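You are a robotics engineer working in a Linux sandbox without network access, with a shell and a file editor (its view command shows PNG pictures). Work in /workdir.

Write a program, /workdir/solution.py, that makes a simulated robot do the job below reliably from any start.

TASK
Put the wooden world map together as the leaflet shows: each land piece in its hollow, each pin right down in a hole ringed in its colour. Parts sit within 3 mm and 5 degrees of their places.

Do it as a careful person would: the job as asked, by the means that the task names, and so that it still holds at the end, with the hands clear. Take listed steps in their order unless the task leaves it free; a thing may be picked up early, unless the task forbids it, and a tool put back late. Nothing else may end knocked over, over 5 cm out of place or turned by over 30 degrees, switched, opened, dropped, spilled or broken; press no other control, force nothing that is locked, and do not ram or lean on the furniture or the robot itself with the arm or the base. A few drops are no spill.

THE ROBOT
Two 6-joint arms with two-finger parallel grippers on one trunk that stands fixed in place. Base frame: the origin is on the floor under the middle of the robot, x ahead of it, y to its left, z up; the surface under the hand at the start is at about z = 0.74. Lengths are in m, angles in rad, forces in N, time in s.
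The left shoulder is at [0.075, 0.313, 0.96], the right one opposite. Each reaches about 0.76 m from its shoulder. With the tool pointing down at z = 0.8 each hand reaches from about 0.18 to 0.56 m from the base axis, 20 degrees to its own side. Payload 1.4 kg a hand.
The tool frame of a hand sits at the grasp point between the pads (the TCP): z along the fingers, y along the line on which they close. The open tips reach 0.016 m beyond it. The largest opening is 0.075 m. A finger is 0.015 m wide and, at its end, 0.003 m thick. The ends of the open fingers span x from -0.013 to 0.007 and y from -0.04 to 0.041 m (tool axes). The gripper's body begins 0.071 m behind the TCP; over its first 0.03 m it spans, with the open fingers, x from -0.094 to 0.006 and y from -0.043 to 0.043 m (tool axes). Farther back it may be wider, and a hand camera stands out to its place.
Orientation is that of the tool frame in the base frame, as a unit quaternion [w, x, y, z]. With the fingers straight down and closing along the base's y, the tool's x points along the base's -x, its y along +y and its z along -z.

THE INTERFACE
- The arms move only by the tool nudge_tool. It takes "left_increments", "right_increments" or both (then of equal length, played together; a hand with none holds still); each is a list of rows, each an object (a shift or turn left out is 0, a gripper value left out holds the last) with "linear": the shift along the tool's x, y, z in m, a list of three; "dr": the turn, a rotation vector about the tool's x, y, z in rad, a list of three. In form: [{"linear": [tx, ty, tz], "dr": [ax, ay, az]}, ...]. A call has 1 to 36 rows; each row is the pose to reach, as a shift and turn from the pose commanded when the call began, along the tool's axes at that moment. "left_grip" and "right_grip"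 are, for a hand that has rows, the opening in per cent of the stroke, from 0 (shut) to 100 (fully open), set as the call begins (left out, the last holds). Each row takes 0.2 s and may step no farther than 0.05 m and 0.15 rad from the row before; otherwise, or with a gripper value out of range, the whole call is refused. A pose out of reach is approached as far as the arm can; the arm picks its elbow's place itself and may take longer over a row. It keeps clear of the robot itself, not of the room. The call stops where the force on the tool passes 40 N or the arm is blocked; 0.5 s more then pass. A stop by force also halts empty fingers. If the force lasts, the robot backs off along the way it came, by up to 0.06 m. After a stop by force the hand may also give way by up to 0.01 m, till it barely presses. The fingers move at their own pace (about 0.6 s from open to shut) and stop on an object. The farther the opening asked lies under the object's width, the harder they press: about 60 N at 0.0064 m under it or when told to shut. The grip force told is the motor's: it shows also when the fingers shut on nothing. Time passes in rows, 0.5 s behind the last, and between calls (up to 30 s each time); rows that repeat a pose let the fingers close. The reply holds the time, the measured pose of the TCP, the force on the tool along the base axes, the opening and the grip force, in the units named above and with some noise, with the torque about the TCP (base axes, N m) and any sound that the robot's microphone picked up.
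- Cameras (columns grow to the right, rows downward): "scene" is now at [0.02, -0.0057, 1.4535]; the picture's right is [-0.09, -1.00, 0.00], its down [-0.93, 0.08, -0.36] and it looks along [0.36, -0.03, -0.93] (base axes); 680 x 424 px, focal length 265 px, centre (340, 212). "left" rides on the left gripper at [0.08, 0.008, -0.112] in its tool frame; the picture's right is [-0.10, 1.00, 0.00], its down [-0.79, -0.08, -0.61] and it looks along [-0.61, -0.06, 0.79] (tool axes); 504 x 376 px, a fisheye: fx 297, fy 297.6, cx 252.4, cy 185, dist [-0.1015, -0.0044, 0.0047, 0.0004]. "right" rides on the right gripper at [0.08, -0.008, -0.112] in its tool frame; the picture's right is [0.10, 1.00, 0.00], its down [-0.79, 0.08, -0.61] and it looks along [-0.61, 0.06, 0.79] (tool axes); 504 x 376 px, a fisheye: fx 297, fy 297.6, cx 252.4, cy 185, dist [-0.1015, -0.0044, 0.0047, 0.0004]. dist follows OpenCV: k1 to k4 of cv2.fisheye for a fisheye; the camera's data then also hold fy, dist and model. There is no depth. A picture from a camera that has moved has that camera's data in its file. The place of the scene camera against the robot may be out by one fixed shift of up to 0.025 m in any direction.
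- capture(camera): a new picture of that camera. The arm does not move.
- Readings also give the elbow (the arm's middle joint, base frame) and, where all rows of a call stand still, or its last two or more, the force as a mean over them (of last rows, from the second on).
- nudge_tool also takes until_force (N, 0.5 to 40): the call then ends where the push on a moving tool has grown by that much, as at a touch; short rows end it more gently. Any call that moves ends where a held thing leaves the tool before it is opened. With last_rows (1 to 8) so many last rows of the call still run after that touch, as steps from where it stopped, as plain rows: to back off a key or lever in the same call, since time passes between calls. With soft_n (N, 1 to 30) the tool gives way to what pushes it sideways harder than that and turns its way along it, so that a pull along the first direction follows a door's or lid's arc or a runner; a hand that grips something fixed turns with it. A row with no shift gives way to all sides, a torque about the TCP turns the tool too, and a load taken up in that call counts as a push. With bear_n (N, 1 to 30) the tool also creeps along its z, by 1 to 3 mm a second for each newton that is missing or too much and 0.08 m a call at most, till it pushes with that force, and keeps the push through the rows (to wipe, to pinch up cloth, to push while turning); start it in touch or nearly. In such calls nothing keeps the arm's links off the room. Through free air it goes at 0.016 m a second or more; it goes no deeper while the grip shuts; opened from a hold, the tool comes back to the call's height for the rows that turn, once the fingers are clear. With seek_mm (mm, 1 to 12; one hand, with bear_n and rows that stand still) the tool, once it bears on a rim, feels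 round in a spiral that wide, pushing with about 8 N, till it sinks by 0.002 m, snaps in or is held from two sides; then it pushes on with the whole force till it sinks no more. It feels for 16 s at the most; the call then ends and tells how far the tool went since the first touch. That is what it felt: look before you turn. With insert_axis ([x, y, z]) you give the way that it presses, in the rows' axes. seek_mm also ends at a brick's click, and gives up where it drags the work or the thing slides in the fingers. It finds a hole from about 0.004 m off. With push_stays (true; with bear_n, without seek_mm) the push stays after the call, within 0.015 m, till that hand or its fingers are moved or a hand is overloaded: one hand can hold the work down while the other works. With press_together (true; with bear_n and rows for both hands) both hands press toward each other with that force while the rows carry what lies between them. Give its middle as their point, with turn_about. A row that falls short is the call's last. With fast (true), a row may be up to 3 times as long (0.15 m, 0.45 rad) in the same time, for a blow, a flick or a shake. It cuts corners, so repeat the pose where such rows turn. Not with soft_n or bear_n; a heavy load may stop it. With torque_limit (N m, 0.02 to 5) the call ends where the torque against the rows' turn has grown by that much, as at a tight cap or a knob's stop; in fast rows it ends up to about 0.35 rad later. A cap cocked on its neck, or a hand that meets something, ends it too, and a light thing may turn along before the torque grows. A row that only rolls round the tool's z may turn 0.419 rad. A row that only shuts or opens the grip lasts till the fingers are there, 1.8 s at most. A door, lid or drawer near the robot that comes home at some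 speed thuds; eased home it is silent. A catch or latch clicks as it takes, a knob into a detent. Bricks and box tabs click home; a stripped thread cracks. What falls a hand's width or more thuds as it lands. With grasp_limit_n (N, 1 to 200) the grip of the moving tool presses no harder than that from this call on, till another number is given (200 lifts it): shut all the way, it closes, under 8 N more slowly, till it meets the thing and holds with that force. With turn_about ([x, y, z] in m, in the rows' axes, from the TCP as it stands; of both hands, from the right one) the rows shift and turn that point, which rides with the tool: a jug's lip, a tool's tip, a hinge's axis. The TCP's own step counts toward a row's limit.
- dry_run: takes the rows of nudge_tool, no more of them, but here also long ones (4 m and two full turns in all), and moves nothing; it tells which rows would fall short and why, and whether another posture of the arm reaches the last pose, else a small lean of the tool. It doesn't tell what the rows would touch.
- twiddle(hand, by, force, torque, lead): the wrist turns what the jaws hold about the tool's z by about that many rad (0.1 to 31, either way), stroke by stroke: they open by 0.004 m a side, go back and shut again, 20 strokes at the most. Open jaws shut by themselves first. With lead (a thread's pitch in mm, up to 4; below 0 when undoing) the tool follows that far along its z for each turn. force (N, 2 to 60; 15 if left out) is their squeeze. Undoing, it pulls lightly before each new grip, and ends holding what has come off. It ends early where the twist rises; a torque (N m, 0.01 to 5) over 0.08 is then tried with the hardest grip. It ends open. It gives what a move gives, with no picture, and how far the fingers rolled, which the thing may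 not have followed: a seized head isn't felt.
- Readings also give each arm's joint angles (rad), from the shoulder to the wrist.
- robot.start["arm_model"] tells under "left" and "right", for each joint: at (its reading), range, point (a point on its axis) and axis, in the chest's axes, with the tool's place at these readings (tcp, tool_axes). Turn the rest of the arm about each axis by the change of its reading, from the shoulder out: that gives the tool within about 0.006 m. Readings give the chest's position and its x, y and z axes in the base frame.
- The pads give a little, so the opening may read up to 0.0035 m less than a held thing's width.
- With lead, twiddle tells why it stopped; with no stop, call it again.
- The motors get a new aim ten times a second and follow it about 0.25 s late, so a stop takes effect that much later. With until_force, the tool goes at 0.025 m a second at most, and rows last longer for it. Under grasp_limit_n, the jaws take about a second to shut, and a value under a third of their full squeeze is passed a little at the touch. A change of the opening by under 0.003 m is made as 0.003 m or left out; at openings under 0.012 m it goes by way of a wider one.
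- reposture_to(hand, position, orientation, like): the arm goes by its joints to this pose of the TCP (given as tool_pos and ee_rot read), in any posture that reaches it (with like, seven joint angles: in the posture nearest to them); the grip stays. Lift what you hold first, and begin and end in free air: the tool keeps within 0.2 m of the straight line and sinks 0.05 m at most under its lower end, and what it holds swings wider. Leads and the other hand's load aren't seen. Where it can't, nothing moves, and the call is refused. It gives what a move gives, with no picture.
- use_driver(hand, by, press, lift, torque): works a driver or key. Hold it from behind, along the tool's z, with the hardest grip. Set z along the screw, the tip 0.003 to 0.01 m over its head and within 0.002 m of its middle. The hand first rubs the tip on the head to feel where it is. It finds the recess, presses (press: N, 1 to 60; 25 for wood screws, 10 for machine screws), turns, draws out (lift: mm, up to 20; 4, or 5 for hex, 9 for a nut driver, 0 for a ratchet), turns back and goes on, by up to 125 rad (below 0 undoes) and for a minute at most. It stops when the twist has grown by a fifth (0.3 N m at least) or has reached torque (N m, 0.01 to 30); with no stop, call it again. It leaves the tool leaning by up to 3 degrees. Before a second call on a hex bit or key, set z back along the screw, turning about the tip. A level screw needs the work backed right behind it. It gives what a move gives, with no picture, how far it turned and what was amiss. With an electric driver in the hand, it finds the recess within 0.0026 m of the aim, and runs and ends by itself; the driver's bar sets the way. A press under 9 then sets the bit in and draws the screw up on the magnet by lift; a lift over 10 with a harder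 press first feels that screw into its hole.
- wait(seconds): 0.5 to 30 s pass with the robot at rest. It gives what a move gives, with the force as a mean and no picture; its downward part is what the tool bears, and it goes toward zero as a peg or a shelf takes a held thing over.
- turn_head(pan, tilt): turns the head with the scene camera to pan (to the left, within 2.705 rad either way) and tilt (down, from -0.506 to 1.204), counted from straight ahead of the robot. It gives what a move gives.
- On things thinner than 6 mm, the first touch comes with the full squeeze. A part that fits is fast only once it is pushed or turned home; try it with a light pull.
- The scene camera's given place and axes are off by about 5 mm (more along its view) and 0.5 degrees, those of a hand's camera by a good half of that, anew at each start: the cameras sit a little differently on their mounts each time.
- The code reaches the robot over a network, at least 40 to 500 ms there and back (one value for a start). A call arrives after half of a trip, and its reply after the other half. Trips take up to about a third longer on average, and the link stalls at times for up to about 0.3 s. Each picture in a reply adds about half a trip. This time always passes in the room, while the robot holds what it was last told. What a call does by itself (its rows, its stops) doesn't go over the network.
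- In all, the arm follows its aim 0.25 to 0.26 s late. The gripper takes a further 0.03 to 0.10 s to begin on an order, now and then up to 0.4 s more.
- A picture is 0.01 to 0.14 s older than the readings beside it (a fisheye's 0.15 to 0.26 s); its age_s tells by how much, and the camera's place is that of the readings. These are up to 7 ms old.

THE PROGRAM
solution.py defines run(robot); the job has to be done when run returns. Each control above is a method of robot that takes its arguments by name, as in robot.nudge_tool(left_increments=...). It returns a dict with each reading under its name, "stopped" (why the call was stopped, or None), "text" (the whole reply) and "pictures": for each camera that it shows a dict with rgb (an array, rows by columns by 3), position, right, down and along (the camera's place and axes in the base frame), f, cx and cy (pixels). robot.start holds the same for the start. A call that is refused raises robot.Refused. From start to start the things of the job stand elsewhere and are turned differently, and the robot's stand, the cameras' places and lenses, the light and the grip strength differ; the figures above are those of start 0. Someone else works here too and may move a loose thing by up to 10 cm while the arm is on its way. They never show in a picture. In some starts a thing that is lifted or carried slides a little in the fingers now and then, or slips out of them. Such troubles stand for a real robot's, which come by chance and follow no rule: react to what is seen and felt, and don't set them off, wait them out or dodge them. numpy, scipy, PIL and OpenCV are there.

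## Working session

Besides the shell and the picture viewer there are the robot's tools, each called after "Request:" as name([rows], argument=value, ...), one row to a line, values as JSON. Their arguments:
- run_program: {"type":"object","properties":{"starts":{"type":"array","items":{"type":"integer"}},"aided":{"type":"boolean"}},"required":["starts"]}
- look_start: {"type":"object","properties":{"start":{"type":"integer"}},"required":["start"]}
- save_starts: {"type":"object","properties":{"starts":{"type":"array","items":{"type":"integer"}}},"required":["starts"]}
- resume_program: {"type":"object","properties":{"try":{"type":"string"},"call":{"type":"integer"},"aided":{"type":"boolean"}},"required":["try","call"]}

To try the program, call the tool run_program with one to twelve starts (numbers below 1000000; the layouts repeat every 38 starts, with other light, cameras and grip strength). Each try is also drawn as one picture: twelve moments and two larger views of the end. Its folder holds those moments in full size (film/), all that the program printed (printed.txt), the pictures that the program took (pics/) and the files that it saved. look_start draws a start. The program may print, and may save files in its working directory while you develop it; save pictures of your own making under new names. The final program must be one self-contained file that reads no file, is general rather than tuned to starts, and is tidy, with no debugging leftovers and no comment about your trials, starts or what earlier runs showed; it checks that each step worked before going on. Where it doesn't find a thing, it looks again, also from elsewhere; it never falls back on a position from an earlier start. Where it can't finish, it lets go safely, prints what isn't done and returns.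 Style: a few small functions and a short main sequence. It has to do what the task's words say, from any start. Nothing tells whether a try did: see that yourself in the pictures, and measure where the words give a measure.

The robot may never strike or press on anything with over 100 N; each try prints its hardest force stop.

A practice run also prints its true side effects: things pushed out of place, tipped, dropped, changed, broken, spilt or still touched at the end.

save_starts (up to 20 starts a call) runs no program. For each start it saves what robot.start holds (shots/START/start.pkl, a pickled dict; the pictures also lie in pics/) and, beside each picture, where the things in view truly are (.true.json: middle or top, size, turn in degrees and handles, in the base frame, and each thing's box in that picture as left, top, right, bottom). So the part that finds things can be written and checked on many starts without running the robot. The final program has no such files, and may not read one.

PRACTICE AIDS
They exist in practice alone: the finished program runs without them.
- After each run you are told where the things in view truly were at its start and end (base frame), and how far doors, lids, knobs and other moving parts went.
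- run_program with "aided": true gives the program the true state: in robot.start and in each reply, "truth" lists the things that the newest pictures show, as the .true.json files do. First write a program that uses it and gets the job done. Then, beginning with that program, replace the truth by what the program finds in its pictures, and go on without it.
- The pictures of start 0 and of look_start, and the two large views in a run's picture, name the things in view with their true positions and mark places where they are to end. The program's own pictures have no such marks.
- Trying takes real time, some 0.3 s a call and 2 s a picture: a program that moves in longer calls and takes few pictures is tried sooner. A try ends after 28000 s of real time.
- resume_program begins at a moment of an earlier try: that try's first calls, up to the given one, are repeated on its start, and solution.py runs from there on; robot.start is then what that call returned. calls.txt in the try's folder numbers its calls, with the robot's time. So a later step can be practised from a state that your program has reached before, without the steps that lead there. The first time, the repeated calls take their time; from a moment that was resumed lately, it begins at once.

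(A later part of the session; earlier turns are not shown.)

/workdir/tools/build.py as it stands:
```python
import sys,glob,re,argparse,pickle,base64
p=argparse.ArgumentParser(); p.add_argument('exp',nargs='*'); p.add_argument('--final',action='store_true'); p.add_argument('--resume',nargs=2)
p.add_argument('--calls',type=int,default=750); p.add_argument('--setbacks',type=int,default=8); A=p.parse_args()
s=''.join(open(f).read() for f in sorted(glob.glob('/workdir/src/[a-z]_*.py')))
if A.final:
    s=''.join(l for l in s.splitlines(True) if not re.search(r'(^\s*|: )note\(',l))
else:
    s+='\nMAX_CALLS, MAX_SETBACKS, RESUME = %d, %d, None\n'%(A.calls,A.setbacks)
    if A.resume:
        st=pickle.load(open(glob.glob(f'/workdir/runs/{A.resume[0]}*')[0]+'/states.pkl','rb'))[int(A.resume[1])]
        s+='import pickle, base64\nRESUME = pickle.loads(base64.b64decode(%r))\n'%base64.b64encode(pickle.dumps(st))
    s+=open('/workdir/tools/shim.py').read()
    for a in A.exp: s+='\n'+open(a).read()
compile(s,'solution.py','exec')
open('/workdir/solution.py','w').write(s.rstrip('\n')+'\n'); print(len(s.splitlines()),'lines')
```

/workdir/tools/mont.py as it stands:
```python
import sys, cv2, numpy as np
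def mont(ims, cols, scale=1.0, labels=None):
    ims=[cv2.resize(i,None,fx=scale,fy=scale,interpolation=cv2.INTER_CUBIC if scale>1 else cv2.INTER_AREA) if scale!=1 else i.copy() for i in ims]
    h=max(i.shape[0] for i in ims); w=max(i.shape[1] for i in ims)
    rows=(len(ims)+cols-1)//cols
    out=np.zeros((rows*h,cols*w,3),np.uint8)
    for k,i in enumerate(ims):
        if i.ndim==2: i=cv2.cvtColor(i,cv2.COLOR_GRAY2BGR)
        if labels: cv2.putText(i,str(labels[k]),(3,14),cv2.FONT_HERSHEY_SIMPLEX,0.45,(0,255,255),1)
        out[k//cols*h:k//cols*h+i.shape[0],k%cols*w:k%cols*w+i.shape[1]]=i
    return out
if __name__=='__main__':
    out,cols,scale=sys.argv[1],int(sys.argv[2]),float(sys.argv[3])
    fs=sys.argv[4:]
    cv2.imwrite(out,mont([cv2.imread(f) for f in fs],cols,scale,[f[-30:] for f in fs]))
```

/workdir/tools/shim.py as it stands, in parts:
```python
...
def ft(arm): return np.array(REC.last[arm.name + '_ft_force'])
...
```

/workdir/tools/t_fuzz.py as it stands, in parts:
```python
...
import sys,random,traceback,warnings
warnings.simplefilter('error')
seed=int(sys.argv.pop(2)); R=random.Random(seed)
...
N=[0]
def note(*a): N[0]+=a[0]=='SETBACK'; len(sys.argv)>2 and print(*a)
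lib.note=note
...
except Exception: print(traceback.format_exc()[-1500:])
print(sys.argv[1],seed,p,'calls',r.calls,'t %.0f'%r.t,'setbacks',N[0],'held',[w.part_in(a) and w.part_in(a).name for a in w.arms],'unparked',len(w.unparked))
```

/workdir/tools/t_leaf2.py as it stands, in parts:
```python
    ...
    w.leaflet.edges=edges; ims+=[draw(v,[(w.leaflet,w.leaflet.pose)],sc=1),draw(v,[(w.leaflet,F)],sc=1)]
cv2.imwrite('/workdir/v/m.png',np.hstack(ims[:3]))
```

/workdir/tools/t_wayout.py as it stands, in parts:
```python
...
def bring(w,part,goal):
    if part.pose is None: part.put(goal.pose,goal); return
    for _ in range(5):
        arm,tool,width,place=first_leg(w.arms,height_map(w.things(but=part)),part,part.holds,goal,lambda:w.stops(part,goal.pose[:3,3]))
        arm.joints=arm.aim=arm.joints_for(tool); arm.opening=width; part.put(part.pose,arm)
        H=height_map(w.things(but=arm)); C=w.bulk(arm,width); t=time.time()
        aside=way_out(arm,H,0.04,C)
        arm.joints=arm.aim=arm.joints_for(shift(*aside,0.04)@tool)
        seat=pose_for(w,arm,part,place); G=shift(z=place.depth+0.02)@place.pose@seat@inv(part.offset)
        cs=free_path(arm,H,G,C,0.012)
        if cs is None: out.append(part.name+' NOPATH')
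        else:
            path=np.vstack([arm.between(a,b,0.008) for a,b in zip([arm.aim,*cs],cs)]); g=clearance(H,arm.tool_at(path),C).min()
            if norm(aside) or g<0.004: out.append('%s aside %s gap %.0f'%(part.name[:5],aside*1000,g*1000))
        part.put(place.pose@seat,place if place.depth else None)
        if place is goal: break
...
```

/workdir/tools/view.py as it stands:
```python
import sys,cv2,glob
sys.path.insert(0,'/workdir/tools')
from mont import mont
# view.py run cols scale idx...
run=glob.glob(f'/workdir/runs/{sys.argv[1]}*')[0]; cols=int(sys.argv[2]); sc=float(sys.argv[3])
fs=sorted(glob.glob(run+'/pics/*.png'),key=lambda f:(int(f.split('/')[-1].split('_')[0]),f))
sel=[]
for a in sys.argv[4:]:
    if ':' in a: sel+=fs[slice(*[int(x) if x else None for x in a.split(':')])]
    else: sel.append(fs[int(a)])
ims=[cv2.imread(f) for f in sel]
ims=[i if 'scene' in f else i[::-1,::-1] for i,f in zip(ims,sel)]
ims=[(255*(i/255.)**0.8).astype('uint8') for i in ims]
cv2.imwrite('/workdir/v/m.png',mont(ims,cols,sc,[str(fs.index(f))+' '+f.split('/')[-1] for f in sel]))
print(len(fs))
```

```bash
cd /workdir && sed -i "s/warnings.simplefilter('error')/warnings.simplefilter('error',RuntimeWarning)/; s/^N=\[0\]/import collections; N=[0]; C=collections.Counter()/; s/def note(\*a): N\[0\]+=a\[0\]=='SETBACK';/def note(*a): N[0]+=a[0]=='SETBACK'; a[0]=='SETBACK' and C.update([str(a[1])[:40]]);/; s/'unparked',len(w.unparked))/C.most_common(2) if undone(w) else '')/" tools/t_fuzz.py; sed -i 's/w.stops(part,goal.pose\[:3,3\])/w.stops(part,goal)/' tools/t_plan.py tools/t_wayout.py
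(for s in 1 2 3 4; do for r in 403 404 406 398 417 396; do echo 032_start$r $s$r; done; done | OMP_NUM_THREADS=1 timeout 550 xargs -P 2 -L1 python tools/t_fuzz.py > /tmp/fuzz.txt 2>&1); grep -c Traceback /tmp/fuzz.txt; grep -v "The map is complete" /tmp/fuzz.txt | cut -c1-210 | head -50
```

```text
1
032_start403 1403 1 calls 347 t 1103 setbacks 4 held [None, None] 
032_start404 1404 0.3 calls 330 t 1003 setbacks 1 held [None, None] 
032_start406 1406 1 calls 387 t 1198 setbacks 4 held [None, None] 
Not done: Europe, the red pin of Europe
032_start398 1398 1 calls 557 t 1802 setbacks 47 held [None, None] [('no way to take the Europe to its place', 30), ('no way to take the red pin to its place', 7)]
032_start417 1417 1 calls 288 t 933 setbacks 0 held [None, None] 
032_start396 1396 0.3 calls 304 t 964 setbacks 0 held [None, None] 
032_start403 2403 0.3 calls 315 t 1029 setbacks 1 held [None, None] 
032_start404 2404 3 calls 495 t 1448 setbacks 17 held [None, None] 
Traceback (most recent call last):
  File "/workdir/tools/t_fuzz.py", line 31, in <module>
    try: lib.run(r)
         ~~~~~~~^^^
  File "/workdir/src/g_job.py", line 349, in run
    place_pins(work)
    ~~~~~~~~~~^^^^^^
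  File "/workdir/src/g_job.py", line 310, in place_pins
    bring(work, pin, hole)
    ~~~~~^^^^^^^^^^^^^^^^^
  File "/workdir/src/g_job.py", line 264, in bring
    advance(work, part, goal)
    ~~~~~~~^^^^^^^^^^^^^^^^^^
  File "/workdir/src/g_job.py", line 218, in advance
    carry(work, part, goal)
    ~~~~~^^^^^^^^^^^^^^^^^^
  File "/workdir/src/g_job.py", line 188, in carry
    seat = hover(work, arm, part, place)
  File "/workdir/src/g_job.py", line 92, in hover
    if not (work.confirm if place in work.holes else work.locate)(place.within):
           ~~~~~~~~~~~~~~~~~~~~~~~~~~~~~~~~~~~~~~~~~~~~~~~~~~~~~~^^^^^^^^^^^^^^
  File "/workdir/src/f_work.py", line 301, in locate
    if isinstance(thing.within, Place) and self.confirm(thing):
                  ^^^^^^^^^^^^
AttributeError: 'NoneType' object has no attribute 'within'

032_start398 2398 1 calls 495 t 1517 setbacks 8 held ['blue pin', None] [('the left arm stopped: fuzz', 5), ('the right arm stopped: fuzz', 2)]
Not done: the blue pin of Australia
032_start406 2406 3 calls 679 t 2406 setbacks 44 held [None, None] [('no way to take the blue pin to its place', 25), ('the right arm stopped: fuzz', 7)]
032_start417 2417 0.3 calls 297 t 962 setbacks 1 held [None, None] 
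032_start396 2396 1 calls 310 t 974 setbacks 3 held [None, None] 
Not done: the yellow pin of Africa
032_start403 3403 0.3 calls 575 t 2147 setbacks 42 held [None, None] [('no way to take the yellow pin to its pla', 30), ('no way to take the blue pin to its place', 9)]
Not done: Australia, Europe, the blue pin of Australia, the red pin of Europe, the yellow pin of Africa
032_start404 3404 3 calls 603 t 1821 setbacks 91 held [None, None] [('no way to take the Australia to its plac', 28), ('no way to take the Europe to its place', 25)]
032_start398 3398 1 calls 471 t 1513 setbacks 4 held [None, None] 
032_start417 3417 1 calls 308 t 967 setbacks 4 held [None, None] 
Not done: Greenland, South America, the green pin of South America, the yellow pin of Africa
032_start406 3406 1 calls 552 t 1559 setbacks 65 held [None, None] [('no way to take the Greenland to its plac', 30), ('no way to take the South America to its ', 30)]
Not done: Greenland, the red pin of North America, the green pin of Asia
032_start396 3396 3 calls 633 t 1993 setbacks 71 held [None, None] [('no way to take the Greenland to its plac', 29), ('no way to take the green pin to its plac', 16)]
```

```bash
cd /workdir && for d in runs/02[3-9]* runs/03*; do awk -v d=${d#runs/} '/ plan /{p=$5" "$6; n++} /width/{w=substr($1,2)+0; g++} /SETBACK.*(left the tool|slipped|no longer)/{print d, "grasp",g, p, "calls after shut", substr($1,2)-w, substr($0,index($0,"SETBACK")+8,48)}' $d/printed.txt; done | cut -c1-130
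```

```text
023_start22 grasp 10 yellow pin calls after shut 2 the left arm stopped: stopped in row 9 (left han
023_start26 grasp 2 South America calls after shut 2 the left arm stopped: stopped in row 4 (left han
023_start26 grasp 3 South America calls after shut 5 the left arm stopped: stopped in row 13 (left ha
023_start26 grasp 15 blue pin calls after shut 32 the blue pin is no longer where it was
025_start239 grasp 4 Europe right calls after shut 33 the Europe is no longer where it was
027_start246 grasp 9 red pin calls after shut 54 the left arm stopped: stopped in row 4 (left han
027_start246 grasp 11 blue pin calls after shut 35 the blue pin is no longer where it was
027_start246 grasp 13 red pin calls after shut 32 the red pin is no longer where it was
027_start246 grasp 13 red pin calls after shut 38 the red pin is no longer where it was
027_start246 grasp 13 red pin calls after shut 44 the red pin is no longer where it was
027_start246 grasp 13 red pin calls after shut 50 the red pin is no longer where it was
027_start246 grasp 13 red pin calls after shut 56 the red pin is no longer where it was
027_start253 grasp 1 Greenland right calls after shut 4 the Greenland has slipped in the fingers
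027_start293 grasp 22 red pin calls after shut 83 the red pin is no longer where it was
027_start293 grasp 23 red pin calls after shut 19 the red pin is no longer where it was
027_start293 grasp 23 red pin calls after shut 29 the red pin is no longer where it was
027_start293 grasp 23 red pin calls after shut 41 the red pin is no longer where it was
027_start293 grasp 23 red pin calls after shut 54 the red pin is no longer where it was
027_start293 grasp 23 red pin calls after shut 62 the red pin is no longer where it was
029_start318 grasp  Greenland right calls after shut 51 the Greenland is no longer where it was
029_start321 grasp  Greenland left calls after shut 65 the Greenland is no longer where it was
029_start322 grasp 4 Australia right calls after shut 20 the Australia is no longer where it was
029_start331 grasp 1 South America calls after shut 18 the South America is no longer where it was
029_start331 grasp 3 North America calls after shut 3 the left arm stopped: stopped in row 7 (left han
029_start331 grasp 19 red pin calls after shut 3 the left arm stopped: stopped in row 3 (left han
031_start345 grasp 5 Africa right calls after shut 21 the Africa is no longer where it was
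031_start362 grasp 6 Europe right calls after shut 3 the right arm stopped: stopped in row 9 (right h
031_start362 grasp 11 yellow pin calls after shut 46 the yellow pin is no longer where it was
031_start363 grasp 3 Australia right calls after shut 25 the Australia is no longer where it was
031_start363 grasp 7 Asia right calls after shut 3 the right arm stopped: stopped in row 6 (right h
031_start363 grasp 8 Asia right calls after shut 2 the right arm stopped: stopped in row 13 (right 
031_start365 grasp 2 Greenland left calls after shut 4 the Greenland has slipped in the fingers
031_start365 grasp 3 South America calls after shut 26 the South America is no longer where it was
031_start369 grasp 7 Europe right calls after shut 3 the right arm stopped: stopped in row 8 (right h
031_start369 grasp 9 Africa right calls after shut 2 the right arm stopped: stopped in row 8 (right h
031_start373 grasp 11 yellow pin calls after shut 34 the yellow pin is no longer where it was
031_start377 grasp 5 Europe right calls after shut 31 the Europe is no longer where it was
031_start379 grasp 8 green pin calls after shut 29 the green pin is no longer where it was
031_start379 grasp 8 green pin calls after shut 41 the green pin is no longer where it was
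031_start379 grasp 8 green pin calls after shut 53 the green pin is no longer where it was
031_start379 grasp 8 green pin calls after shut 65 the green pin is no longer where it was
031_start379 grasp 8 green pin calls after shut 77 the green pin is no longer where it was
031_start379 grasp 8 green pin calls after shut 89 the green pin is no longer where it was
031_start379 grasp 8 green pin calls after shut 101 the green pin is no longer where it was
031_start379 grasp 8 green pin calls after shut 113 the green pin is no longer where it was
032_start390 grasp 3 North America calls after shut 2 the left arm stopped: stopped in row 9 (left han
032_start391 grasp 5 Europe right calls after shut 3 the right arm stopped: stopped in row 8 (right h
032_start403 grasp 1 Greenland left calls after shut 4 the Greenland has slipped in the fingers
032_start403 grasp 2 Greenland left calls after shut 4 the Greenland has slipped in the fingers
032_start404 grasp  Greenland left calls after shut 53 the Greenland is no longer where it was
032_start406 grasp 2 South America calls after shut 2 the left arm stopped: stopped in row 7 (left han
032_start417 grasp 5 Africa right calls after shut 17 the Africa is no longer where it was
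```

```bash
cd /workdir && cp -r src src_v9 && python tools/build.py --final && grep -c "note(\|truth\|ft(arm" solution.py; python -c "
import solution; print('ok')
print([456+L for L in (0,1,2,4,5,6,7,9,13,15,17,22)])"
```

```text
1712 lines
2
ok
[456, 457, 458, 460, 461, 462, 463, 465, 469, 471, 473, 478]
```

```bash
cd /workdir && grep -n "note(\|truth\|ft(arm" solution.py
```

```text
1545:    work.lift(arm, 0.04)
1601:        work.lift(arm, max(TABLE + 0.1 - arm.tool[2, 3], 0))
```

Request:
run_program(starts=[456,457,458,460,461,462,463,465,469,471,473,478])

```text
start 456: the program ran to its end; ended at 1221 s after 560 calls; force stops 0; side effects: none; picture: runs/033_start456/film.png
truly, at the start (base frame, m): map board middle [0.381, -0.069, 0.749], turned -86.0 degrees; north america piece middle [0.271, 0.289, 0.756], turned -88.0 degrees; south america piece middle [0.314, 0.43, 0.747], turned 88.0 degrees; greenland piece middle [0.434, 0.226, 0.747], turned 136.0 degrees; africa piece middle [0.442, -0.41, 0.756], turned -102.0 degrees; europe piece middle [0.541, -0.574, 0.747], turned 114.0 degrees; asia piece middle [0.283, -0.436, 0.756], turned -84.0 degrees; australia piece middle [0.673, -0.391, 0.747], turned 46.0 degrees; blue map pin middle [0.515, 0.307, 0.761], turned -56.0 degrees; green map pin middle [0.535, 0.277, 0.761], turned -56.0 degrees; red map pin middle [0.556, 0.248, 0.761], turned -56.0 degrees; blue map pin middle [0.545, 0.327, 0.761], turned -56.0 degrees; yellow map pin middle [0.606, 0.238, 0.761], turned -56.0 degrees; map leaflet middle [0.642, -0.064, 0.873], turned -85.0 degrees
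truly, at the end (base frame, m): map board middle [0.381, -0.069, 0.749], turned -86.0 degrees; north america piece middle [0.412, 0.072, 0.77], turned -86.0 degrees; south america piece middle [0.326, 0.003, 0.761], turned -86.0 degrees; greenland piece middle [0.459, -0.004, 0.761], turned -86.0 degrees; africa piece middle [0.364, -0.083, 0.77], turned -86.0 degrees; europe piece middle [0.441, -0.087, 0.761], turned -86.0 degrees; asia piece middle [0.429, -0.185, 0.77], turned -86.0 degrees; australia piece middle [0.335, -0.223, 0.761], turned -86.0 degrees; blue map pin middle [0.336, -0.223, 0.771], turned -116.0 degrees; green map pin middle [0.415, -0.19, 0.771], turned -116.0 degrees; red map pin middle [0.443, -0.101, 0.771], turned -99.0 degrees; yellow map pin middle [0.406, -0.151, 0.771], turned -98.0 degrees; blue map pin middle [0.409, 0.042, 0.771], turned -176.0 degrees; green map pin middle [0.338, 0.004, 0.771], turned 153.0 degrees; red map pin middle [0.408, 0.074, 0.771], turned -85.0 degrees; yellow map pin middle [0.34, -0.096, 0.771], turned -97.0 degrees
The map is complete.

start 457: the program ran to its end; ended at 2269 s after 900 calls; force stops 0; side effects: none; picture: runs/033_start457/film.png
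truly, at the start (base frame, m): map board middle [0.382, -0.115, 0.749], turned -96.0 degrees; north america piece middle [0.374, 0.226, 0.756], turned -100.0 degrees; south america piece middle [0.497, 0.358, 0.747], turned -55.0 degrees; greenland piece middle [0.47, 0.168, 0.747], turned 130.0 degrees; africa piece middle [0.42, -0.442, 0.756], turned -77.0 degrees; europe piece middle [0.488, -0.606, 0.747], turned 161.0 degrees; asia piece middle [0.252, -0.447, 0.756], turned -88.0 degrees; australia piece middle [0.534, -0.442, 0.747], turned 180.0 degrees; blue map pin middle [0.556, 0.234, 0.761], turned -62.0 degrees; green map pin middle [0.573, 0.202, 0.761], turned -62.0 degrees; red map pin middle [0.59, 0.171, 0.761], turned -62.0 degrees; blue map pin middle [0.587, 0.251, 0.761], turned -62.0 degrees; green map pin middle [0.604, 0.219, 0.761], turned -62.0 degrees; map leaflet middle [0.719, -0.142, 0.873], turned -111.0 degrees
truly, at the end (base frame, m): map board middle [0.382, -0.115, 0.749], turned -96.0 degrees; north america piece middle [0.435, 0.019, 0.77], turned -96.0 degrees; south america piece middle [0.34, -0.034, 0.761], turned -96.0 degrees; greenland piece middle [0.471, -0.064, 0.761], turned -96.0 degrees; africa piece middle [0.362, -0.126, 0.77], turned -96.0 degrees; europe piece middle [0.438, -0.144, 0.761], turned -96.0 degrees; asia piece middle [0.41, -0.239, 0.77], turned -96.0 degrees; australia piece middle [0.31, -0.258, 0.761], turned -95.0 degrees; blue map pin middle [0.427, -0.011, 0.771], turned -77.0 degrees; green map pin middle [0.353, -0.036, 0.771], turned 4.0 degrees; yellow map pin middle [0.393, -0.201, 0.771], turned -107.0 degrees; blue map pin middle [0.311, -0.259, 0.771], turned -126.0 degrees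; green map pin middle [0.395, -0.241, 0.771], turned -116.0 degrees; red map pin middle [0.432, 0.021, 0.771], turned -87.0 degrees; yellow map pin middle [0.336, -0.134, 0.771], turned -107.0 degrees
The map is complete.

start 458: the program ran to its end; ended at 1129 s after 554 calls; force stops 0; side effects: none; picture: runs/033_start458/film.png
truly, at the start (base frame, m): map board middle [0.391, -0.034, 0.749], turned -89.0 degrees; north america piece middle [0.344, 0.33, 0.756], turned -86.0 degrees; south america piece middle [0.499, 0.463, 0.747], turned 71.0 degrees; greenland piece middle [0.445, 0.301, 0.747], turned -91.0 degrees; africa piece middle [0.432, -0.359, 0.756], turned -92.0 degrees; europe piece middle [0.572, -0.516, 0.747], turned 2.0 degrees; asia piece middle [0.278, -0.387, 0.756], turned -105.0 degrees; australia piece middle [0.537, -0.384, 0.747], turned 20.0 degrees; blue map pin middle [0.534, 0.349, 0.761], turned -73.0 degrees; green map pin middle [0.545, 0.314, 0.761], turned -73.0 degrees; red map pin middle [0.556, 0.28, 0.761], turned -73.0 degrees; yellow map pin middle [0.566, 0.245, 0.761], turned -73.0 degrees; blue map pin middle [0.569, 0.359, 0.761], turned -73.0 degrees; green map pin middle [0.579, 0.325, 0.761], turned -73.0 degrees; red map pin middle [0.59, 0.29, 0.761], turned -73.0 degrees; yellow map pin middle [0.601, 0.256, 0.761], turned -73.0 degrees
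truly, at the end (base frame, m): map board middle [0.391, -0.034, 0.749], turned -89.0 degrees; north america piece middle [0.427, 0.106, 0.77], turned -89.0 degrees; south america piece middle [0.34, 0.04, 0.761], turned -89.0 degrees; greenland piece middle [0.473, 0.028, 0.761], turned -88.0 degrees; africa piece middle [0.373, -0.048, 0.77], turned -89.0 degrees; europe piece middle [0.45, -0.055, 0.761], turned -89.0 degrees; asia piece middle [0.436, -0.152, 0.77], turned -89.0 degrees; australia piece middle [0.339, -0.185, 0.761], turned -88.0 degrees; blue map pin middle [0.423, 0.076, 0.771], turned -98.0 degrees; green map pin middle [0.352, 0.04, 0.771], turned -77.0 degrees; red map pin middle [0.424, 0.107, 0.771], turned -38.0 degrees; yellow map pin middle [0.348, -0.059, 0.771], turned -39.0 degrees; blue map pin middle [0.34, -0.185, 0.771], turned -138.0 degrees; green map pin middle [0.421, -0.155, 0.771], turned -119.0 degrees; red map pin middle [0.451, -0.069, 0.771], turned -121.0 degrees; yellow map pin middle [0.414, -0.117, 0.771], turned -107.0 degrees
The map is complete.

start 460: the program ran to its end; ended at 1162 s after 550 calls; force stops 0; side effects: none; picture: runs/033_start460/film.png
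truly, at the start (base frame, m): map board middle [0.342, 0.015, 0.749], turned -83.0 degrees; north america piece middle [0.247, 0.386, 0.756], turned -68.0 degrees; south america piece middle [0.358, 0.515, 0.747], turned 19.0 degrees; greenland piece middle [0.503, 0.236, 0.747], turned 168.0 degrees; africa piece middle [0.56, -0.172, 0.756], turned -171.0 degrees; europe piece middle [0.55, -0.363, 0.747], turned 93.0 degrees; asia piece middle [0.348, -0.351, 0.756], turned -112.0 degrees; australia piece middle [0.647, -0.328, 0.747], turned -39.0 degrees; blue map pin middle [0.467, 0.454, 0.761], turned -90.0 degrees; green map pin middle [0.466, 0.418, 0.761], turned -90.0 degrees; red map pin middle [0.466, 0.382, 0.761], turned -90.0 degrees; yellow map pin middle [0.466, 0.346, 0.761], turned -90.0 degrees; blue map pin middle [0.503, 0.453, 0.761], turned -90.0 degrees; green map pin middle [0.502, 0.417, 0.761], turned -90.0 degrees; red map pin middle [0.502, 0.381, 0.761], turned -90.0 degrees; yellow map pin middle [0.502, 0.345, 0.761], turned -90.0 degrees
truly, at the end (base frame, m): map board middle [0.342, 0.015, 0.749], turned -83.0 degrees; north america piece middle [0.363, 0.157, 0.77], turned -83.0 degrees; south america piece middle [0.283, 0.084, 0.761], turned -83.0 degrees; greenland piece middle [0.417, 0.085, 0.761], turned -83.0 degrees; africa piece middle [0.325, 0.001, 0.77], turned -83.0 degrees; europe piece middle [0.403, 0.0, 0.761], turned -83.0 degrees; asia piece middle [0.397, -0.098, 0.77], turned -83.0 degrees; australia piece middle [0.305, -0.14, 0.761], turned -83.0 degrees; green map pin middle [0.383, -0.103, 0.771], turned 97.0 degrees; red map pin middle [0.406, -0.014, 0.771], turned -163.0 degrees; yellow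 map pin middle [0.372, -0.065, 0.771], turned 167.0 degrees; blue map pin middle [0.362, 0.127, 0.771], turned -143.0 degrees; green map pin middle [0.296, 0.086, 0.771], turned -153.0 degrees; red map pin middle [0.36, 0.159, 0.771], turned -124.0 degrees; yellow map pin middle [0.301, -0.013, 0.771], turned -154.0 degrees
The map is complete.

start 461: the program ran to its end; ended at 1189 s after 523 calls; force stops 0; side effects: none; picture: runs/033_start461/film.png
truly, at the start (base frame, m): map board middle [0.342, -0.15, 0.749], turned -82.0 degrees; north america piece middle [0.219, 0.218, 0.756], turned -84.0 degrees; south america piece middle [0.37, 0.272, 0.747], turned 85.0 degrees; greenland piece middle [0.409, 0.165, 0.747], turned 172.0 degrees; africa piece middle [0.425, -0.468, 0.756], turned -68.0 degrees; europe piece middle [0.624, -0.47, 0.747], turned 95.0 degrees; asia piece middle [0.286, -0.515, 0.756], turned -91.0 degrees; australia piece middle [0.535, -0.525, 0.747], turned -174.0 degrees; blue map pin middle [0.528, 0.234, 0.761], turned -111.0 degrees; green map pin middle [0.515, 0.2, 0.761], turned -111.0 degrees; red map pin middle [0.502, 0.166, 0.761], turned -111.0 degrees; yellow map pin middle [0.489, 0.133, 0.761], turned -111.0 degrees; blue map pin middle [0.562, 0.22, 0.761], turned -111.0 degrees; green map pin middle [0.548, 0.187, 0.761], turned -111.0 degrees; red map pin middle [0.535, 0.153, 0.761], turned -111.0 degrees; yellow map pin middle [0.522, 0.12, 0.761], turned -111.0 degrees
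truly, at the end (base frame, m): map board middle [0.342, -0.15, 0.749], turned -82.0 degrees; north america piece middle [0.362, -0.006, 0.77], turned -82.0 degrees; south america piece middle [0.28, -0.083, 0.761], turned -82.0 degrees; greenland piece middle [0.416, -0.079, 0.761], turned -82.0 degrees; africa piece middle [0.325, -0.165, 0.77], turned -82.0 degrees; europe piece middle [0.402, -0.165, 0.761], turned -82.0 degrees; asia piece middle [0.398, -0.263, 0.77], turned -82.0 degrees; australia piece middle [0.307, -0.306, 0.761], turned -82.0 degrees; blue map pin middle [0.361, -0.037, 0.771], turned -142.0 degrees; green map pin middle [0.293, -0.081, 0.771], turned 27.0 degrees; red map pin middle [0.358, -0.005, 0.771], turned -2.0 degrees; yellow map pin middle [0.302, -0.179, 0.771], turned -151.0 degrees; blue map pin middle [0.308, -0.307, 0.771], turned -163.0 degrees; green map pin middle [0.384, -0.268, 0.771], turned -163.0 degrees; red map pin middle [0.406, -0.179, 0.771], turned -142.0 degrees; yellow map pin middle [0.373, -0.23, 0.771], turned -112.0 degrees
The map is complete.

start 462: the program ran to its end; ended at 1250 s after 551 calls; force stops 0; side effects: none; picture: runs/033_start462/film.png
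truly, at the start (base frame, m): map board middle [0.325, -0.128, 0.749], turned -93.0 degrees; north america piece middle [0.282, 0.222, 0.756], turned -88.0 degrees; south america piece middle [0.261, 0.348, 0.747], turned 108.0 degrees; greenland piece middle [0.42, 0.219, 0.747], turned -59.0 degrees; africa piece middle [0.417, -0.45, 0.756], turned -94.0 degrees; europe piece middle [0.473, -0.607, 0.747], turned 12.0 degrees; asia piece middle [0.251, -0.48, 0.756], turned -91.0 degrees; australia piece middle [0.562, -0.38, 0.747], turned -10.0 degrees; blue map pin middle [0.548, 0.294, 0.761], turned -114.0 degrees; green map pin middle [0.534, 0.262, 0.761], turned -114.0 degrees; red map pin middle [0.519, 0.229, 0.761], turned -114.0 degrees; yellow map pin middle [0.504, 0.196, 0.761], turned -114.0 degrees; blue map pin middle [0.581, 0.28, 0.761], turned -114.0 degrees; green map pin middle [0.567, 0.247, 0.761], turned -114.0 degrees; red map pin middle [0.552, 0.214, 0.761], turned -114.0 degrees; yellow map pin middle [0.537, 0.181, 0.761], turned -114.0 degrees
truly, at the end (base frame, m): map board middle [0.325, -0.128, 0.749], turned -93.0 degrees; north america piece middle [0.373, 0.008, 0.77], turned -93.0 degrees; south america piece middle [0.279, -0.05, 0.761], turned -94.0 degrees; greenland piece middle [0.411, -0.072, 0.761], turned -94.0 degrees; africa piece middle [0.306, -0.139, 0.77], turned -94.0 degrees; europe piece middle [0.381, -0.154, 0.761], turned -93.0 degrees; asia piece middle [0.358, -0.25, 0.77], turned -93.0 degrees; australia piece middle [0.26, -0.274, 0.761], turned -93.0 degrees; blue map pin middle [0.261, -0.274, 0.771], turned 177.0 degrees; green map pin middle [0.292, -0.05, 0.771], turned -104.0 degrees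; red map pin middle [0.369, 0.01, 0.771], turned 175.0 degrees; yellow map pin middle [0.28, -0.148, 0.771], turned -63.0 degrees; blue map pin middle [0.366, -0.022, 0.771], turned 97.0 degrees; green map pin middle [0.343, -0.252, 0.771], turned -171.0 degrees; red map pin middle [0.382, -0.168, 0.771], turned -153.0 degrees; yellow map pin middle [0.34, -0.213, 0.771], turned -164.0 degrees
The map is complete.

start 463: the program ran to its end; ended at 1401 s after 572 calls; force stops 0; side effects: none; picture: runs/033_start463/film.png
truly, at the start (base frame, m): map board middle [0.374, -0.057, 0.749], turned -94.0 degrees; north america piece middle [0.311, 0.27, 0.756], turned -92.0 degrees; south america piece middle [0.435, 0.315, 0.747], turned -82.0 degrees; greenland piece middle [0.46, 0.23, 0.747], turned -18.0 degrees; africa piece middle [0.44, -0.436, 0.756], turned 77.0 degrees; europe piece middle [0.306, -0.572, 0.747], turned 14.0 degrees; asia piece middle [0.259, -0.423, 0.756], turned -101.0 degrees; australia piece middle [0.564, -0.355, 0.747], turned 0.0 degrees; blue map pin middle [0.566, 0.309, 0.761], turned -103.0 degrees; green map pin middle [0.558, 0.274, 0.761], turned -103.0 degrees; red map pin middle [0.55, 0.239, 0.761], turned -103.0 degrees; yellow map pin middle [0.542, 0.204, 0.761], turned -103.0 degrees; blue map pin middle [0.601, 0.301, 0.761], turned -103.0 degrees; green map pin middle [0.593, 0.266, 0.761], turned -103.0 degrees; red map pin middle [0.585, 0.231, 0.761], turned -103.0 degrees; yellow map pin middle [0.627, 0.199, 0.746], turned -94.0 degrees
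truly, at the end (base frame, m): map board middle [0.374, -0.057, 0.749], turned -94.0 degrees; north america piece middle [0.424, 0.078, 0.77], turned -94.0 degrees; south america piece middle [0.33, 0.021, 0.761], turned -94.0 degrees; greenland piece middle [0.462, -0.003, 0.761], turned -94.0 degrees; africa piece middle [0.355, -0.069, 0.77], turned -94.0 degrees; europe piece middle [0.431, -0.083, 0.761], turned -94.0 degrees; asia piece middle [0.406, -0.179, 0.77], turned -94.0 degrees; australia piece middle [0.308, -0.204, 0.761], turned -94.0 degrees; blue map pin middle [0.309, -0.205, 0.771], turned -165.0 degrees; green map pin middle [0.391, -0.181, 0.771], turned -155.0 degrees; red map pin middle [0.432, -0.097, 0.771], turned -134.0 degrees; yellow map pin middle [0.388, -0.142, 0.771], turned -144.0 degrees; blue map pin middle [0.416, 0.049, 0.771], turned -134.0 degrees; green map pin middle [0.342, 0.02, 0.771], turned -144.0 degrees; red map pin middle [0.42, 0.08, 0.771], turned -24.0 degrees; yellow map pin middle [0.33, -0.078, 0.771], turned -115.0 degrees
The map is complete.

start 465: the program ran to its end; ended at 1337 s after 594 calls; force stops 0; side effects: none; picture: runs/033_start465/film.png
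truly, at the start (base frame, m): map board middle [0.362, -0.128, 0.749], turned -93.0 degrees; north america piece middle [0.244, 0.255, 0.756], turned -93.0 degrees; south america piece middle [0.333, 0.38, 0.747], turned -101.0 degrees; greenland piece middle [0.405, 0.214, 0.747], turned 130.0 degrees; africa piece middle [0.364, -0.435, 0.756], turned -76.0 degrees; europe piece middle [0.546, -0.539, 0.747], turned -155.0 degrees; asia piece middle [0.229, -0.484, 0.756], turned -92.0 degrees; australia piece middle [0.533, -0.451, 0.747], turned -116.0 degrees; blue map pin middle [0.519, 0.252, 0.761], turned -82.0 degrees; green map pin middle [0.523, 0.216, 0.761], turned -82.0 degrees; red map pin middle [0.528, 0.181, 0.761], turned -82.0 degrees; yellow map pin middle [0.509, 0.148, 0.746], turned 6.0 degrees; blue map pin middle [0.554, 0.257, 0.761], turned -82.0 degrees; green map pin middle [0.559, 0.221, 0.761], turned -82.0 degrees; map leaflet middle [0.637, -0.143, 0.873], turned -98.0 degrees; pin holder middle [0.544, 0.201, 0.749], turned -82.0 degrees
truly, at the end (base frame, m): map board middle [0.362, -0.128, 0.749], turned -93.0 degrees; north america piece middle [0.409, 0.008, 0.77], turned -93.0 degrees; south america piece middle [0.316, -0.05, 0.761], turned -93.0 degrees; greenland piece middle [0.447, -0.072, 0.761], turned -92.0 degrees; africa piece middle [0.343, -0.14, 0.77], turned -93.0 degrees; europe piece middle [0.42, -0.152, 0.761], turned -93.0 degrees; asia piece middle [0.397, -0.249, 0.77], turned -93.0 degrees; australia piece middle [0.299, -0.276, 0.761], turned -94.0 degrees; blue map pin middle [0.403, -0.021, 0.771], turned -102.0 degrees; green map pin middle [0.329, -0.051, 0.771], turned -124.0 degrees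; red map pin middle [0.406, 0.01, 0.771], turned -133.0 degrees; yellow map pin middle [0.317, -0.15, 0.771], turned -137.0 degrees; blue map pin middle [0.3, -0.277, 0.771], turned -144.0 degrees; green map pin middle [0.382, -0.251, 0.771], turned -136.0 degrees; yellow map pin middle [0.378, -0.212, 0.771], turned -135.0 degrees
The map is complete.

start 469: the program ran to its end; ended at 1515 s after 590 calls; force stops 1, the hardest at 45 N; side effects: none; picture: runs/033_start469/film.png
truly, at the start (base frame, m): map board middle [0.379, -0.119, 0.749], turned -89.0 degrees; north america piece middle [0.247, 0.201, 0.756], turned -78.0 degrees; south america piece middle [0.429, 0.387, 0.747], turned 17.0 degrees; greenland piece middle [0.383, 0.198, 0.747], turned 93.0 degrees; africa piece middle [0.44, -0.448, 0.756], turned -86.0 degrees; europe piece middle [0.486, -0.566, 0.747], turned 65.0 degrees; asia piece middle [0.284, -0.477, 0.756], turned -78.0 degrees; australia piece middle [0.59, -0.33, 0.747], turned 66.0 degrees; blue map pin middle [0.459, 0.293, 0.761], turned -83.0 degrees; green map pin middle [0.463, 0.257, 0.761], turned -83.0 degrees; red map pin middle [0.468, 0.221, 0.761], turned -83.0 degrees; yellow map pin middle [0.472, 0.186, 0.761], turned -83.0 degrees; blue map pin middle [0.495, 0.297, 0.761], turned -83.0 degrees; green map pin middle [0.499, 0.262, 0.761], turned -83.0 degrees; red map pin middle [0.503, 0.226, 0.761], turned -83.0 degrees; yellow map pin middle [0.508, 0.19, 0.761], turned -83.0 degrees
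truly, at the end (base frame, m): map board middle [0.37, -0.12, 0.749], turned -88.0 degrees; north america piece middle [0.403, 0.021, 0.77], turned -88.0 degrees; south america piece middle [0.317, -0.046, 0.761], turned -87.0 degrees; greenland piece middle [0.45, -0.056, 0.761], turned -88.0 degrees; africa piece middle [0.352, -0.133, 0.77], turned -88.0 degrees; europe piece middle [0.428, -0.14, 0.761], turned -88.0 degrees; asia piece middle [0.416, -0.237, 0.77], turned -88.0 degrees; australia piece middle [0.32, -0.273, 0.761], turned -88.0 degrees; blue map pin middle [0.399, -0.01, 0.771], turned 172.0 degrees; green map pin middle [0.33, -0.046, 0.771], turned -137.0 degrees; red map pin middle [0.4, 0.022, 0.771], turned -80.0 degrees; yellow map pin middle [0.327, -0.144, 0.771], turned -130.0 degrees; blue map pin middle [0.321, -0.274, 0.771], turned -148.0 degrees; green map pin middle [0.401, -0.241, 0.771], turned -138.0 degrees; yellow map pin middle [0.394, -0.203, 0.771], turned -128.0 degrees
The map is complete.

start 471: the program ran to its end; ended at 1145 s after 536 calls; force stops 0; side effects: none; picture: runs/033_start471/film.png
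truly, at the start (base frame, m): map board middle [0.41, -0.006, 0.749], turned -86.0 degrees; north america piece middle [0.314, 0.303, 0.756], turned -83.0 degrees; south america piece middle [0.373, 0.44, 0.747], turned 113.0 degrees; greenland piece middle [0.445, 0.303, 0.747], turned -150.0 degrees; africa piece middle [0.515, -0.341, 0.756], turned -87.0 degrees; europe piece middle [0.592, -0.494, 0.747], turned -178.0 degrees; asia piece middle [0.365, -0.382, 0.756], turned -87.0 degrees; australia piece middle [0.637, -0.323, 0.747], turned 113.0 degrees; blue map pin middle [0.517, 0.419, 0.761], turned -86.0 degrees; green map pin middle [0.519, 0.383, 0.761], turned -86.0 degrees; red map pin middle [0.522, 0.347, 0.761], turned -86.0 degrees; yellow map pin middle [0.524, 0.311, 0.761], turned -86.0 degrees; blue map pin middle [0.553, 0.421, 0.761], turned -86.0 degrees; green map pin middle [0.555, 0.385, 0.761], turned -86.0 degrees; red map pin middle [0.558, 0.349, 0.761], turned -86.0 degrees; pin holder middle [0.538, 0.366, 0.749], turned -86.0 degrees
truly, at the end (base frame, m): map board middle [0.41, -0.006, 0.749], turned -86.0 degrees; north america piece middle [0.44, 0.134, 0.77], turned -86.0 degrees; south america piece middle [0.354, 0.065, 0.761], turned -86.0 degrees; greenland piece middle [0.489, 0.059, 0.761], turned -86.0 degrees; africa piece middle [0.392, -0.021, 0.77], turned -86.0 degrees; europe piece middle [0.469, -0.024, 0.761], turned -86.0 degrees; asia piece middle [0.459, -0.123, 0.77], turned -86.0 degrees; australia piece middle [0.365, -0.161, 0.761], turned -86.0 degrees; blue map pin middle [0.437, 0.104, 0.771], turned -116.0 degrees; green map pin middle [0.366, 0.066, 0.771], turned -136.0 degrees; red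 map pin middle [0.436, 0.136, 0.771], turned -116.0 degrees; yellow map pin middle [0.368, -0.034, 0.771], turned -135.0 degrees; blue map pin middle [0.366, -0.161, 0.771], turned -156.0 degrees; green map pin middle [0.444, -0.127, 0.771], turned -146.0 degrees; red map pin middle [0.472, -0.038, 0.771], turned -135.0 degrees; yellow map pin middle [0.436, -0.089, 0.771], turned -136.0 degrees
The map is complete.

start 473: the program ran to its end; ended at 1477 s after 669 calls; force stops 0; side effects: none; picture: runs/033_start473/film.png
truly, at the start (base frame, m): map board middle [0.325, -0.067, 0.749], turned -89.0 degrees; north america piece middle [0.23, 0.274, 0.756], turned -91.0 degrees; south america piece middle [0.405, 0.411, 0.747], turned -38.0 degrees; greenland piece middle [0.336, 0.238, 0.747], turned -49.0 degrees; africa piece middle [0.351, -0.38, 0.756], turned -85.0 degrees; europe piece middle [0.294, -0.529, 0.747], turned -134.0 degrees; asia piece middle [0.187, -0.447, 0.756], turned -97.0 degrees; australia piece middle [0.51, -0.387, 0.747], turned -80.0 degrees; blue map pin middle [0.409, 0.301, 0.746], turned -38.0 degrees; green map pin middle [0.487, 0.277, 0.761], turned -96.0 degrees; red map pin middle [0.484, 0.241, 0.761], turned -96.0 degrees; yellow map pin middle [0.437, 0.202, 0.746], turned 96.0 degrees; blue map pin middle [0.527, 0.309, 0.761], turned -96.0 degrees; green map pin middle [0.523, 0.273, 0.761], turned -96.0 degrees; red map pin middle [0.519, 0.238, 0.761], turned -96.0 degrees; yellow map pin middle [0.516, 0.202, 0.761], turned -96.0 degrees
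truly, at the end (base frame, m): map board middle [0.325, -0.067, 0.749], turned -89.0 degrees; north america piece middle [0.362, 0.072, 0.77], turned -89.0 degrees; south america piece middle [0.273, 0.007, 0.761], turned -89.0 degrees; greenland piece middle [0.406, -0.006, 0.761], turned -89.0 degrees; africa piece middle [0.307, -0.08, 0.77], turned -88.0 degrees; europe piece middle [0.384, -0.087, 0.761], turned -88.0 degrees; asia piece middle [0.368, -0.185, 0.77], turned -89.0 degrees; australia piece middle [0.272, -0.219, 0.761], turned -89.0 degrees; blue map pin middle [0.357, 0.042, 0.771], turned -45.0 degrees; green map pin middle [0.354, -0.188, 0.771], turned -149.0 degrees; red map pin middle [0.386, -0.102, 0.771], turned -28.0 degrees; yellow map pin middle [0.282, -0.092, 0.771], turned 168.0 degrees; blue map pin middle [0.273, -0.219, 0.771], turned -169.0 degrees; green map pin middle [0.286, 0.007, 0.771], turned -149.0 degrees; red map pin middle [0.358, 0.074, 0.771], turned -119.0 degrees; yellow map pin middle [0.347, -0.149, 0.771], turned -139.0 degrees
The map is complete.

start 478: the program ran to its end; ended at 1205 s after 601 calls; force stops 1, the hardest at 43 N; side effects: none; picture: runs/033_start478/film.png
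truly, at the start (base frame, m): map board middle [0.311, -0.039, 0.749], turned -92.0 degrees; north america piece middle [0.226, 0.319, 0.756], turned -99.0 degrees; south america piece middle [0.293, 0.461, 0.747], turned 78.0 degrees; greenland piece middle [0.362, 0.283, 0.747], turned 159.0 degrees; africa piece middle [0.375, -0.361, 0.756], turned -81.0 degrees; europe piece middle [0.494, -0.54, 0.747], turned 105.0 degrees; asia piece middle [0.23, -0.451, 0.756], turned -88.0 degrees; australia piece middle [0.581, -0.34, 0.747], turned -102.0 degrees; blue map pin middle [0.465, 0.347, 0.761], turned -100.0 degrees; green map pin middle [0.459, 0.312, 0.761], turned -100.0 degrees; red map pin middle [0.453, 0.276, 0.761], turned -100.0 degrees; yellow map pin middle [0.407, 0.261, 0.746], turned -32.0 degrees; blue map pin middle [0.5, 0.341, 0.761], turned -100.0 degrees; green map pin middle [0.495, 0.306, 0.761], turned -100.0 degrees; red map pin middle [0.489, 0.27, 0.761], turned -100.0 degrees; yellow map pin middle [0.483, 0.235, 0.761], turned -100.0 degrees
truly, at the end (base frame, m): map board middle [0.312, -0.039, 0.749], turned -92.0 degrees; north america piece middle [0.357, 0.097, 0.77], turned -92.0 degrees; south america piece middle [0.264, 0.037, 0.761], turned -92.0 degrees; greenland piece middle [0.397, 0.017, 0.761], turned -93.0 degrees; africa piece middle [0.293, -0.052, 0.77], turned -92.0 degrees; europe piece middle [0.369, -0.064, 0.761], turned -92.0 degrees; asia piece middle [0.347, -0.16, 0.77], turned -92.0 degrees; australia piece middle [0.249, -0.187, 0.761], turned -92.0 degrees; blue map pin middle [0.351, 0.067, 0.771], turned -132.0 degrees; green map pin middle [0.276, 0.037, 0.771], turned -153.0 degrees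; red map pin middle [0.353, 0.099, 0.771], turned -153.0 degrees; yellow map pin middle [0.267, -0.062, 0.771], turned -134.0 degrees; blue map pin middle [0.25, -0.188, 0.771], turned 180.0 degrees; green map pin middle [0.332, -0.163, 0.771], turned -152.0 degrees; red map pin middle [0.37, -0.079, 0.771], turned 107.0 degrees; yellow map pin middle [0.328, -0.124, 0.771], turned 108.0 degrees
The map is complete.
```

```bash
cd /workdir; cp solution.py final_033.py; ls runs/033_start457 runs/033_start457/film | tr '\n' ' '; sed -n 1,3p runs/033_start469/calls.txt | cut -c1-250; for s in 456 457 458 460 461 462 463 465 469 471 473 478; do grep -i "stop\|refus\|sound" runs/033_start$s/calls.txt | cut -c1-170 | sed "s/^/$s /" | head -8; done
```

```text
runs/033_start457: calls.txt film film.png pics printed.txt solution.py  runs/033_start457/film: 00_0s.png 01_86s.png 02_146s.png 03_257s.png 04_405s.png 05_702s.png 06_876s.png 07_1066s.png 08_1324s.png 09_1738s.png 10_2002s.png 11_2269s.png 1 5.8 s nudge_tool
2 11.7 s nudge_tool
3 13.2 s turn_head
```

View /workdir/runs/033_start457/film.png

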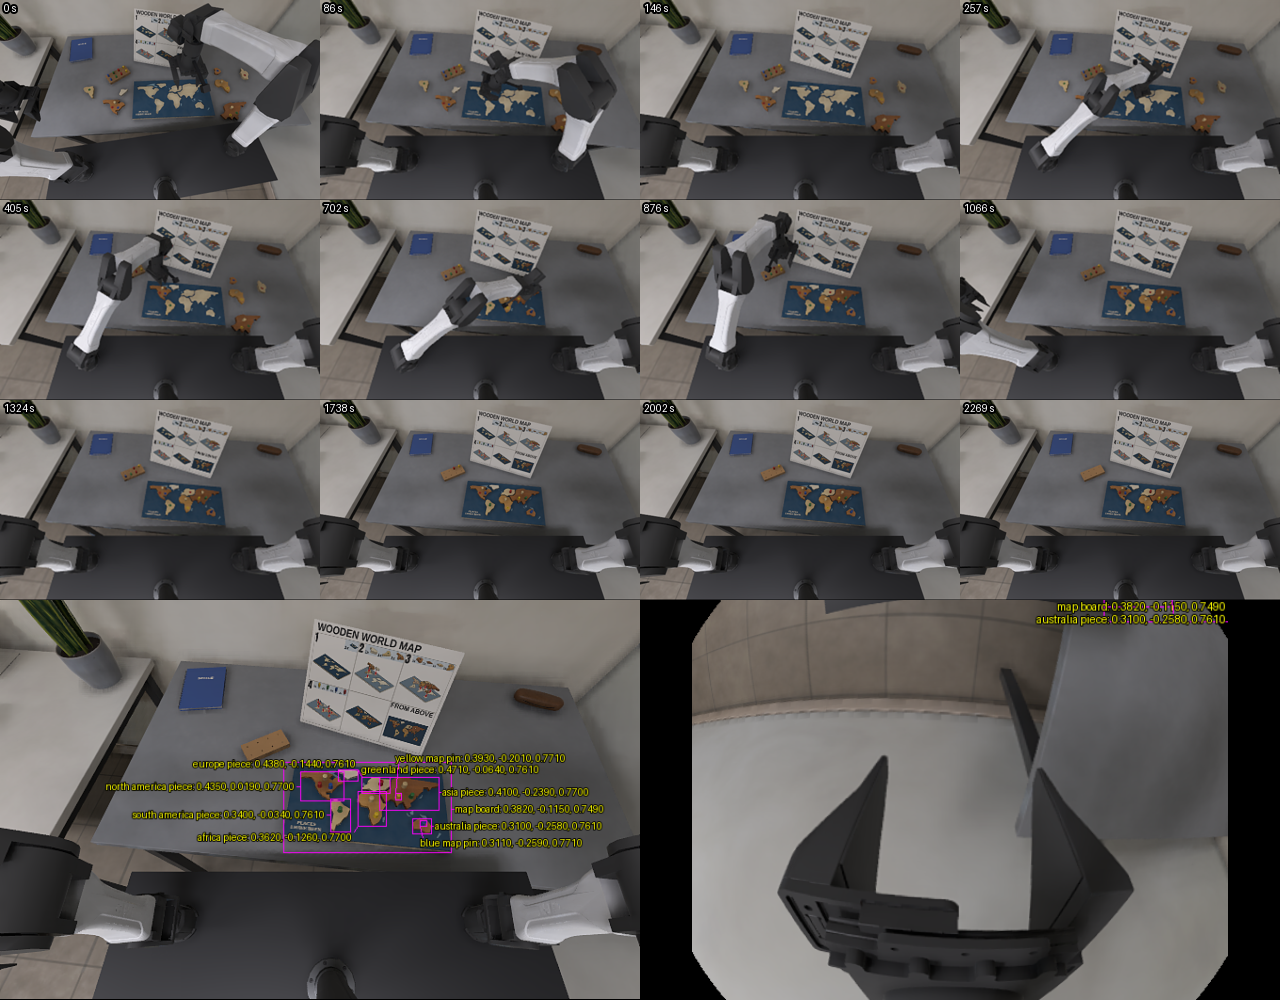

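```bash
cd /workdir && cat > tools/last.py <<'E'
"""last.py RUN:k ...  crops of the k-th last picture"""
import sys,glob,cv2,numpy as np
ims=[]
for a in sys.argv[1:]:
    r,k=a.split(':'); f=sorted(glob.glob(f'/workdir/runs/{r}/pics/*.png'),key=lambda f:int(f.split('/')[-1].split('_')[0]))[-int(k)]
    im=cv2.resize(cv2.imread(f)[20:200,150:350][::-1,::-1],None,fx=1.6,fy=1.6,interpolation=cv2.INTER_CUBIC); cv2.putText(im,a[-9:],(3,14),0,0.5,(0,255,255)); ims.append(im)
while len(ims)%4: ims.append(0*ims[0])
cv2.imwrite('/workdir/v/m.png',np.vstack([np.hstack(ims[i:i+4]) for i in range(0,len(ims),4)]))
E
python tools/last.py 033_start457:3 033_start460:4 033_start465:3 033_start469:3; grep turn_head runs/033_start457/calls.txt | cut -d' ' -f1,2 | tr '\n' ';'; for s in 456 458 460 461 462 463 465 469 471 473 478; do echo; echo -n "$s: "; grep "turn_head\|repost" runs/033_start$s/calls.txt | awk '{printf "%s %s; ",$1,substr($4,1,4)}'; done; ls runs/033_start457/pics/*.png | sort -t/ -k4 -n | awk '/scene/{printf "%d ",NR-1}'
```

```text
3 11.4;43 103.6;48 123.1;56 148.6;61 169.1;69 194.9;74 215.5;378 896.4;396 952.7;414 1009.3;702 1737.6;783 2001.7;
456: 3 turn; 42 turn; 
458: 3 turn; 41 turn; 
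460: 3 turn; 43 turn; 48 turn; 
461: 3 turn; 41 turn; 
462: 3 turn; 43 turn; 48 turn; 
463: 3 turn; 43 turn; 48 turn; 
465: 3 turn; 42 turn; 47 turn; 
469: 3 turn; 41 turn; 553 repo; 
471: 3 turn; 43 turn; 207 repo; 
473: 3 turn; 42 turn; 47 turn; 52 turn; 102 repo; 173 repo; 275 turn; 282 turn; 
478: 3 turn; 42 turn; 47 turn; 126 repo; 207 repo; 569 repo; 2 3 20 22 25 27 30 32 131 137 143 219 238 
```

View /workdir/v/m.png

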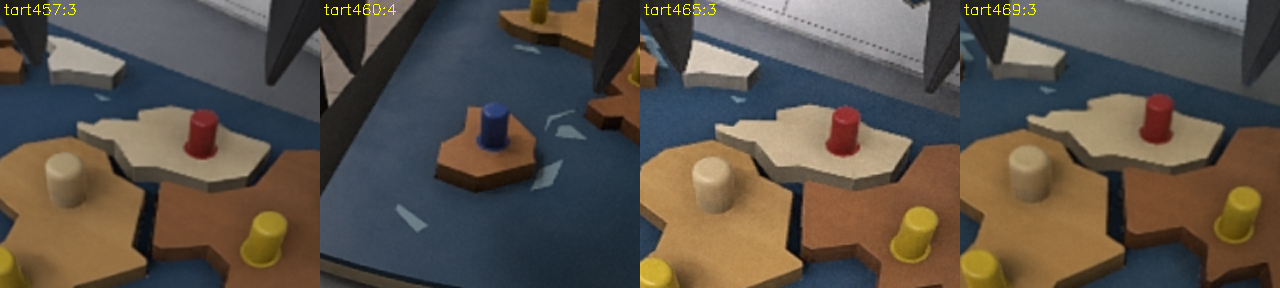

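```bash
cd /workdir && python tools/view.py 033_start457 3 0.85 21 23 128 129 130 217
```

```text
272
```

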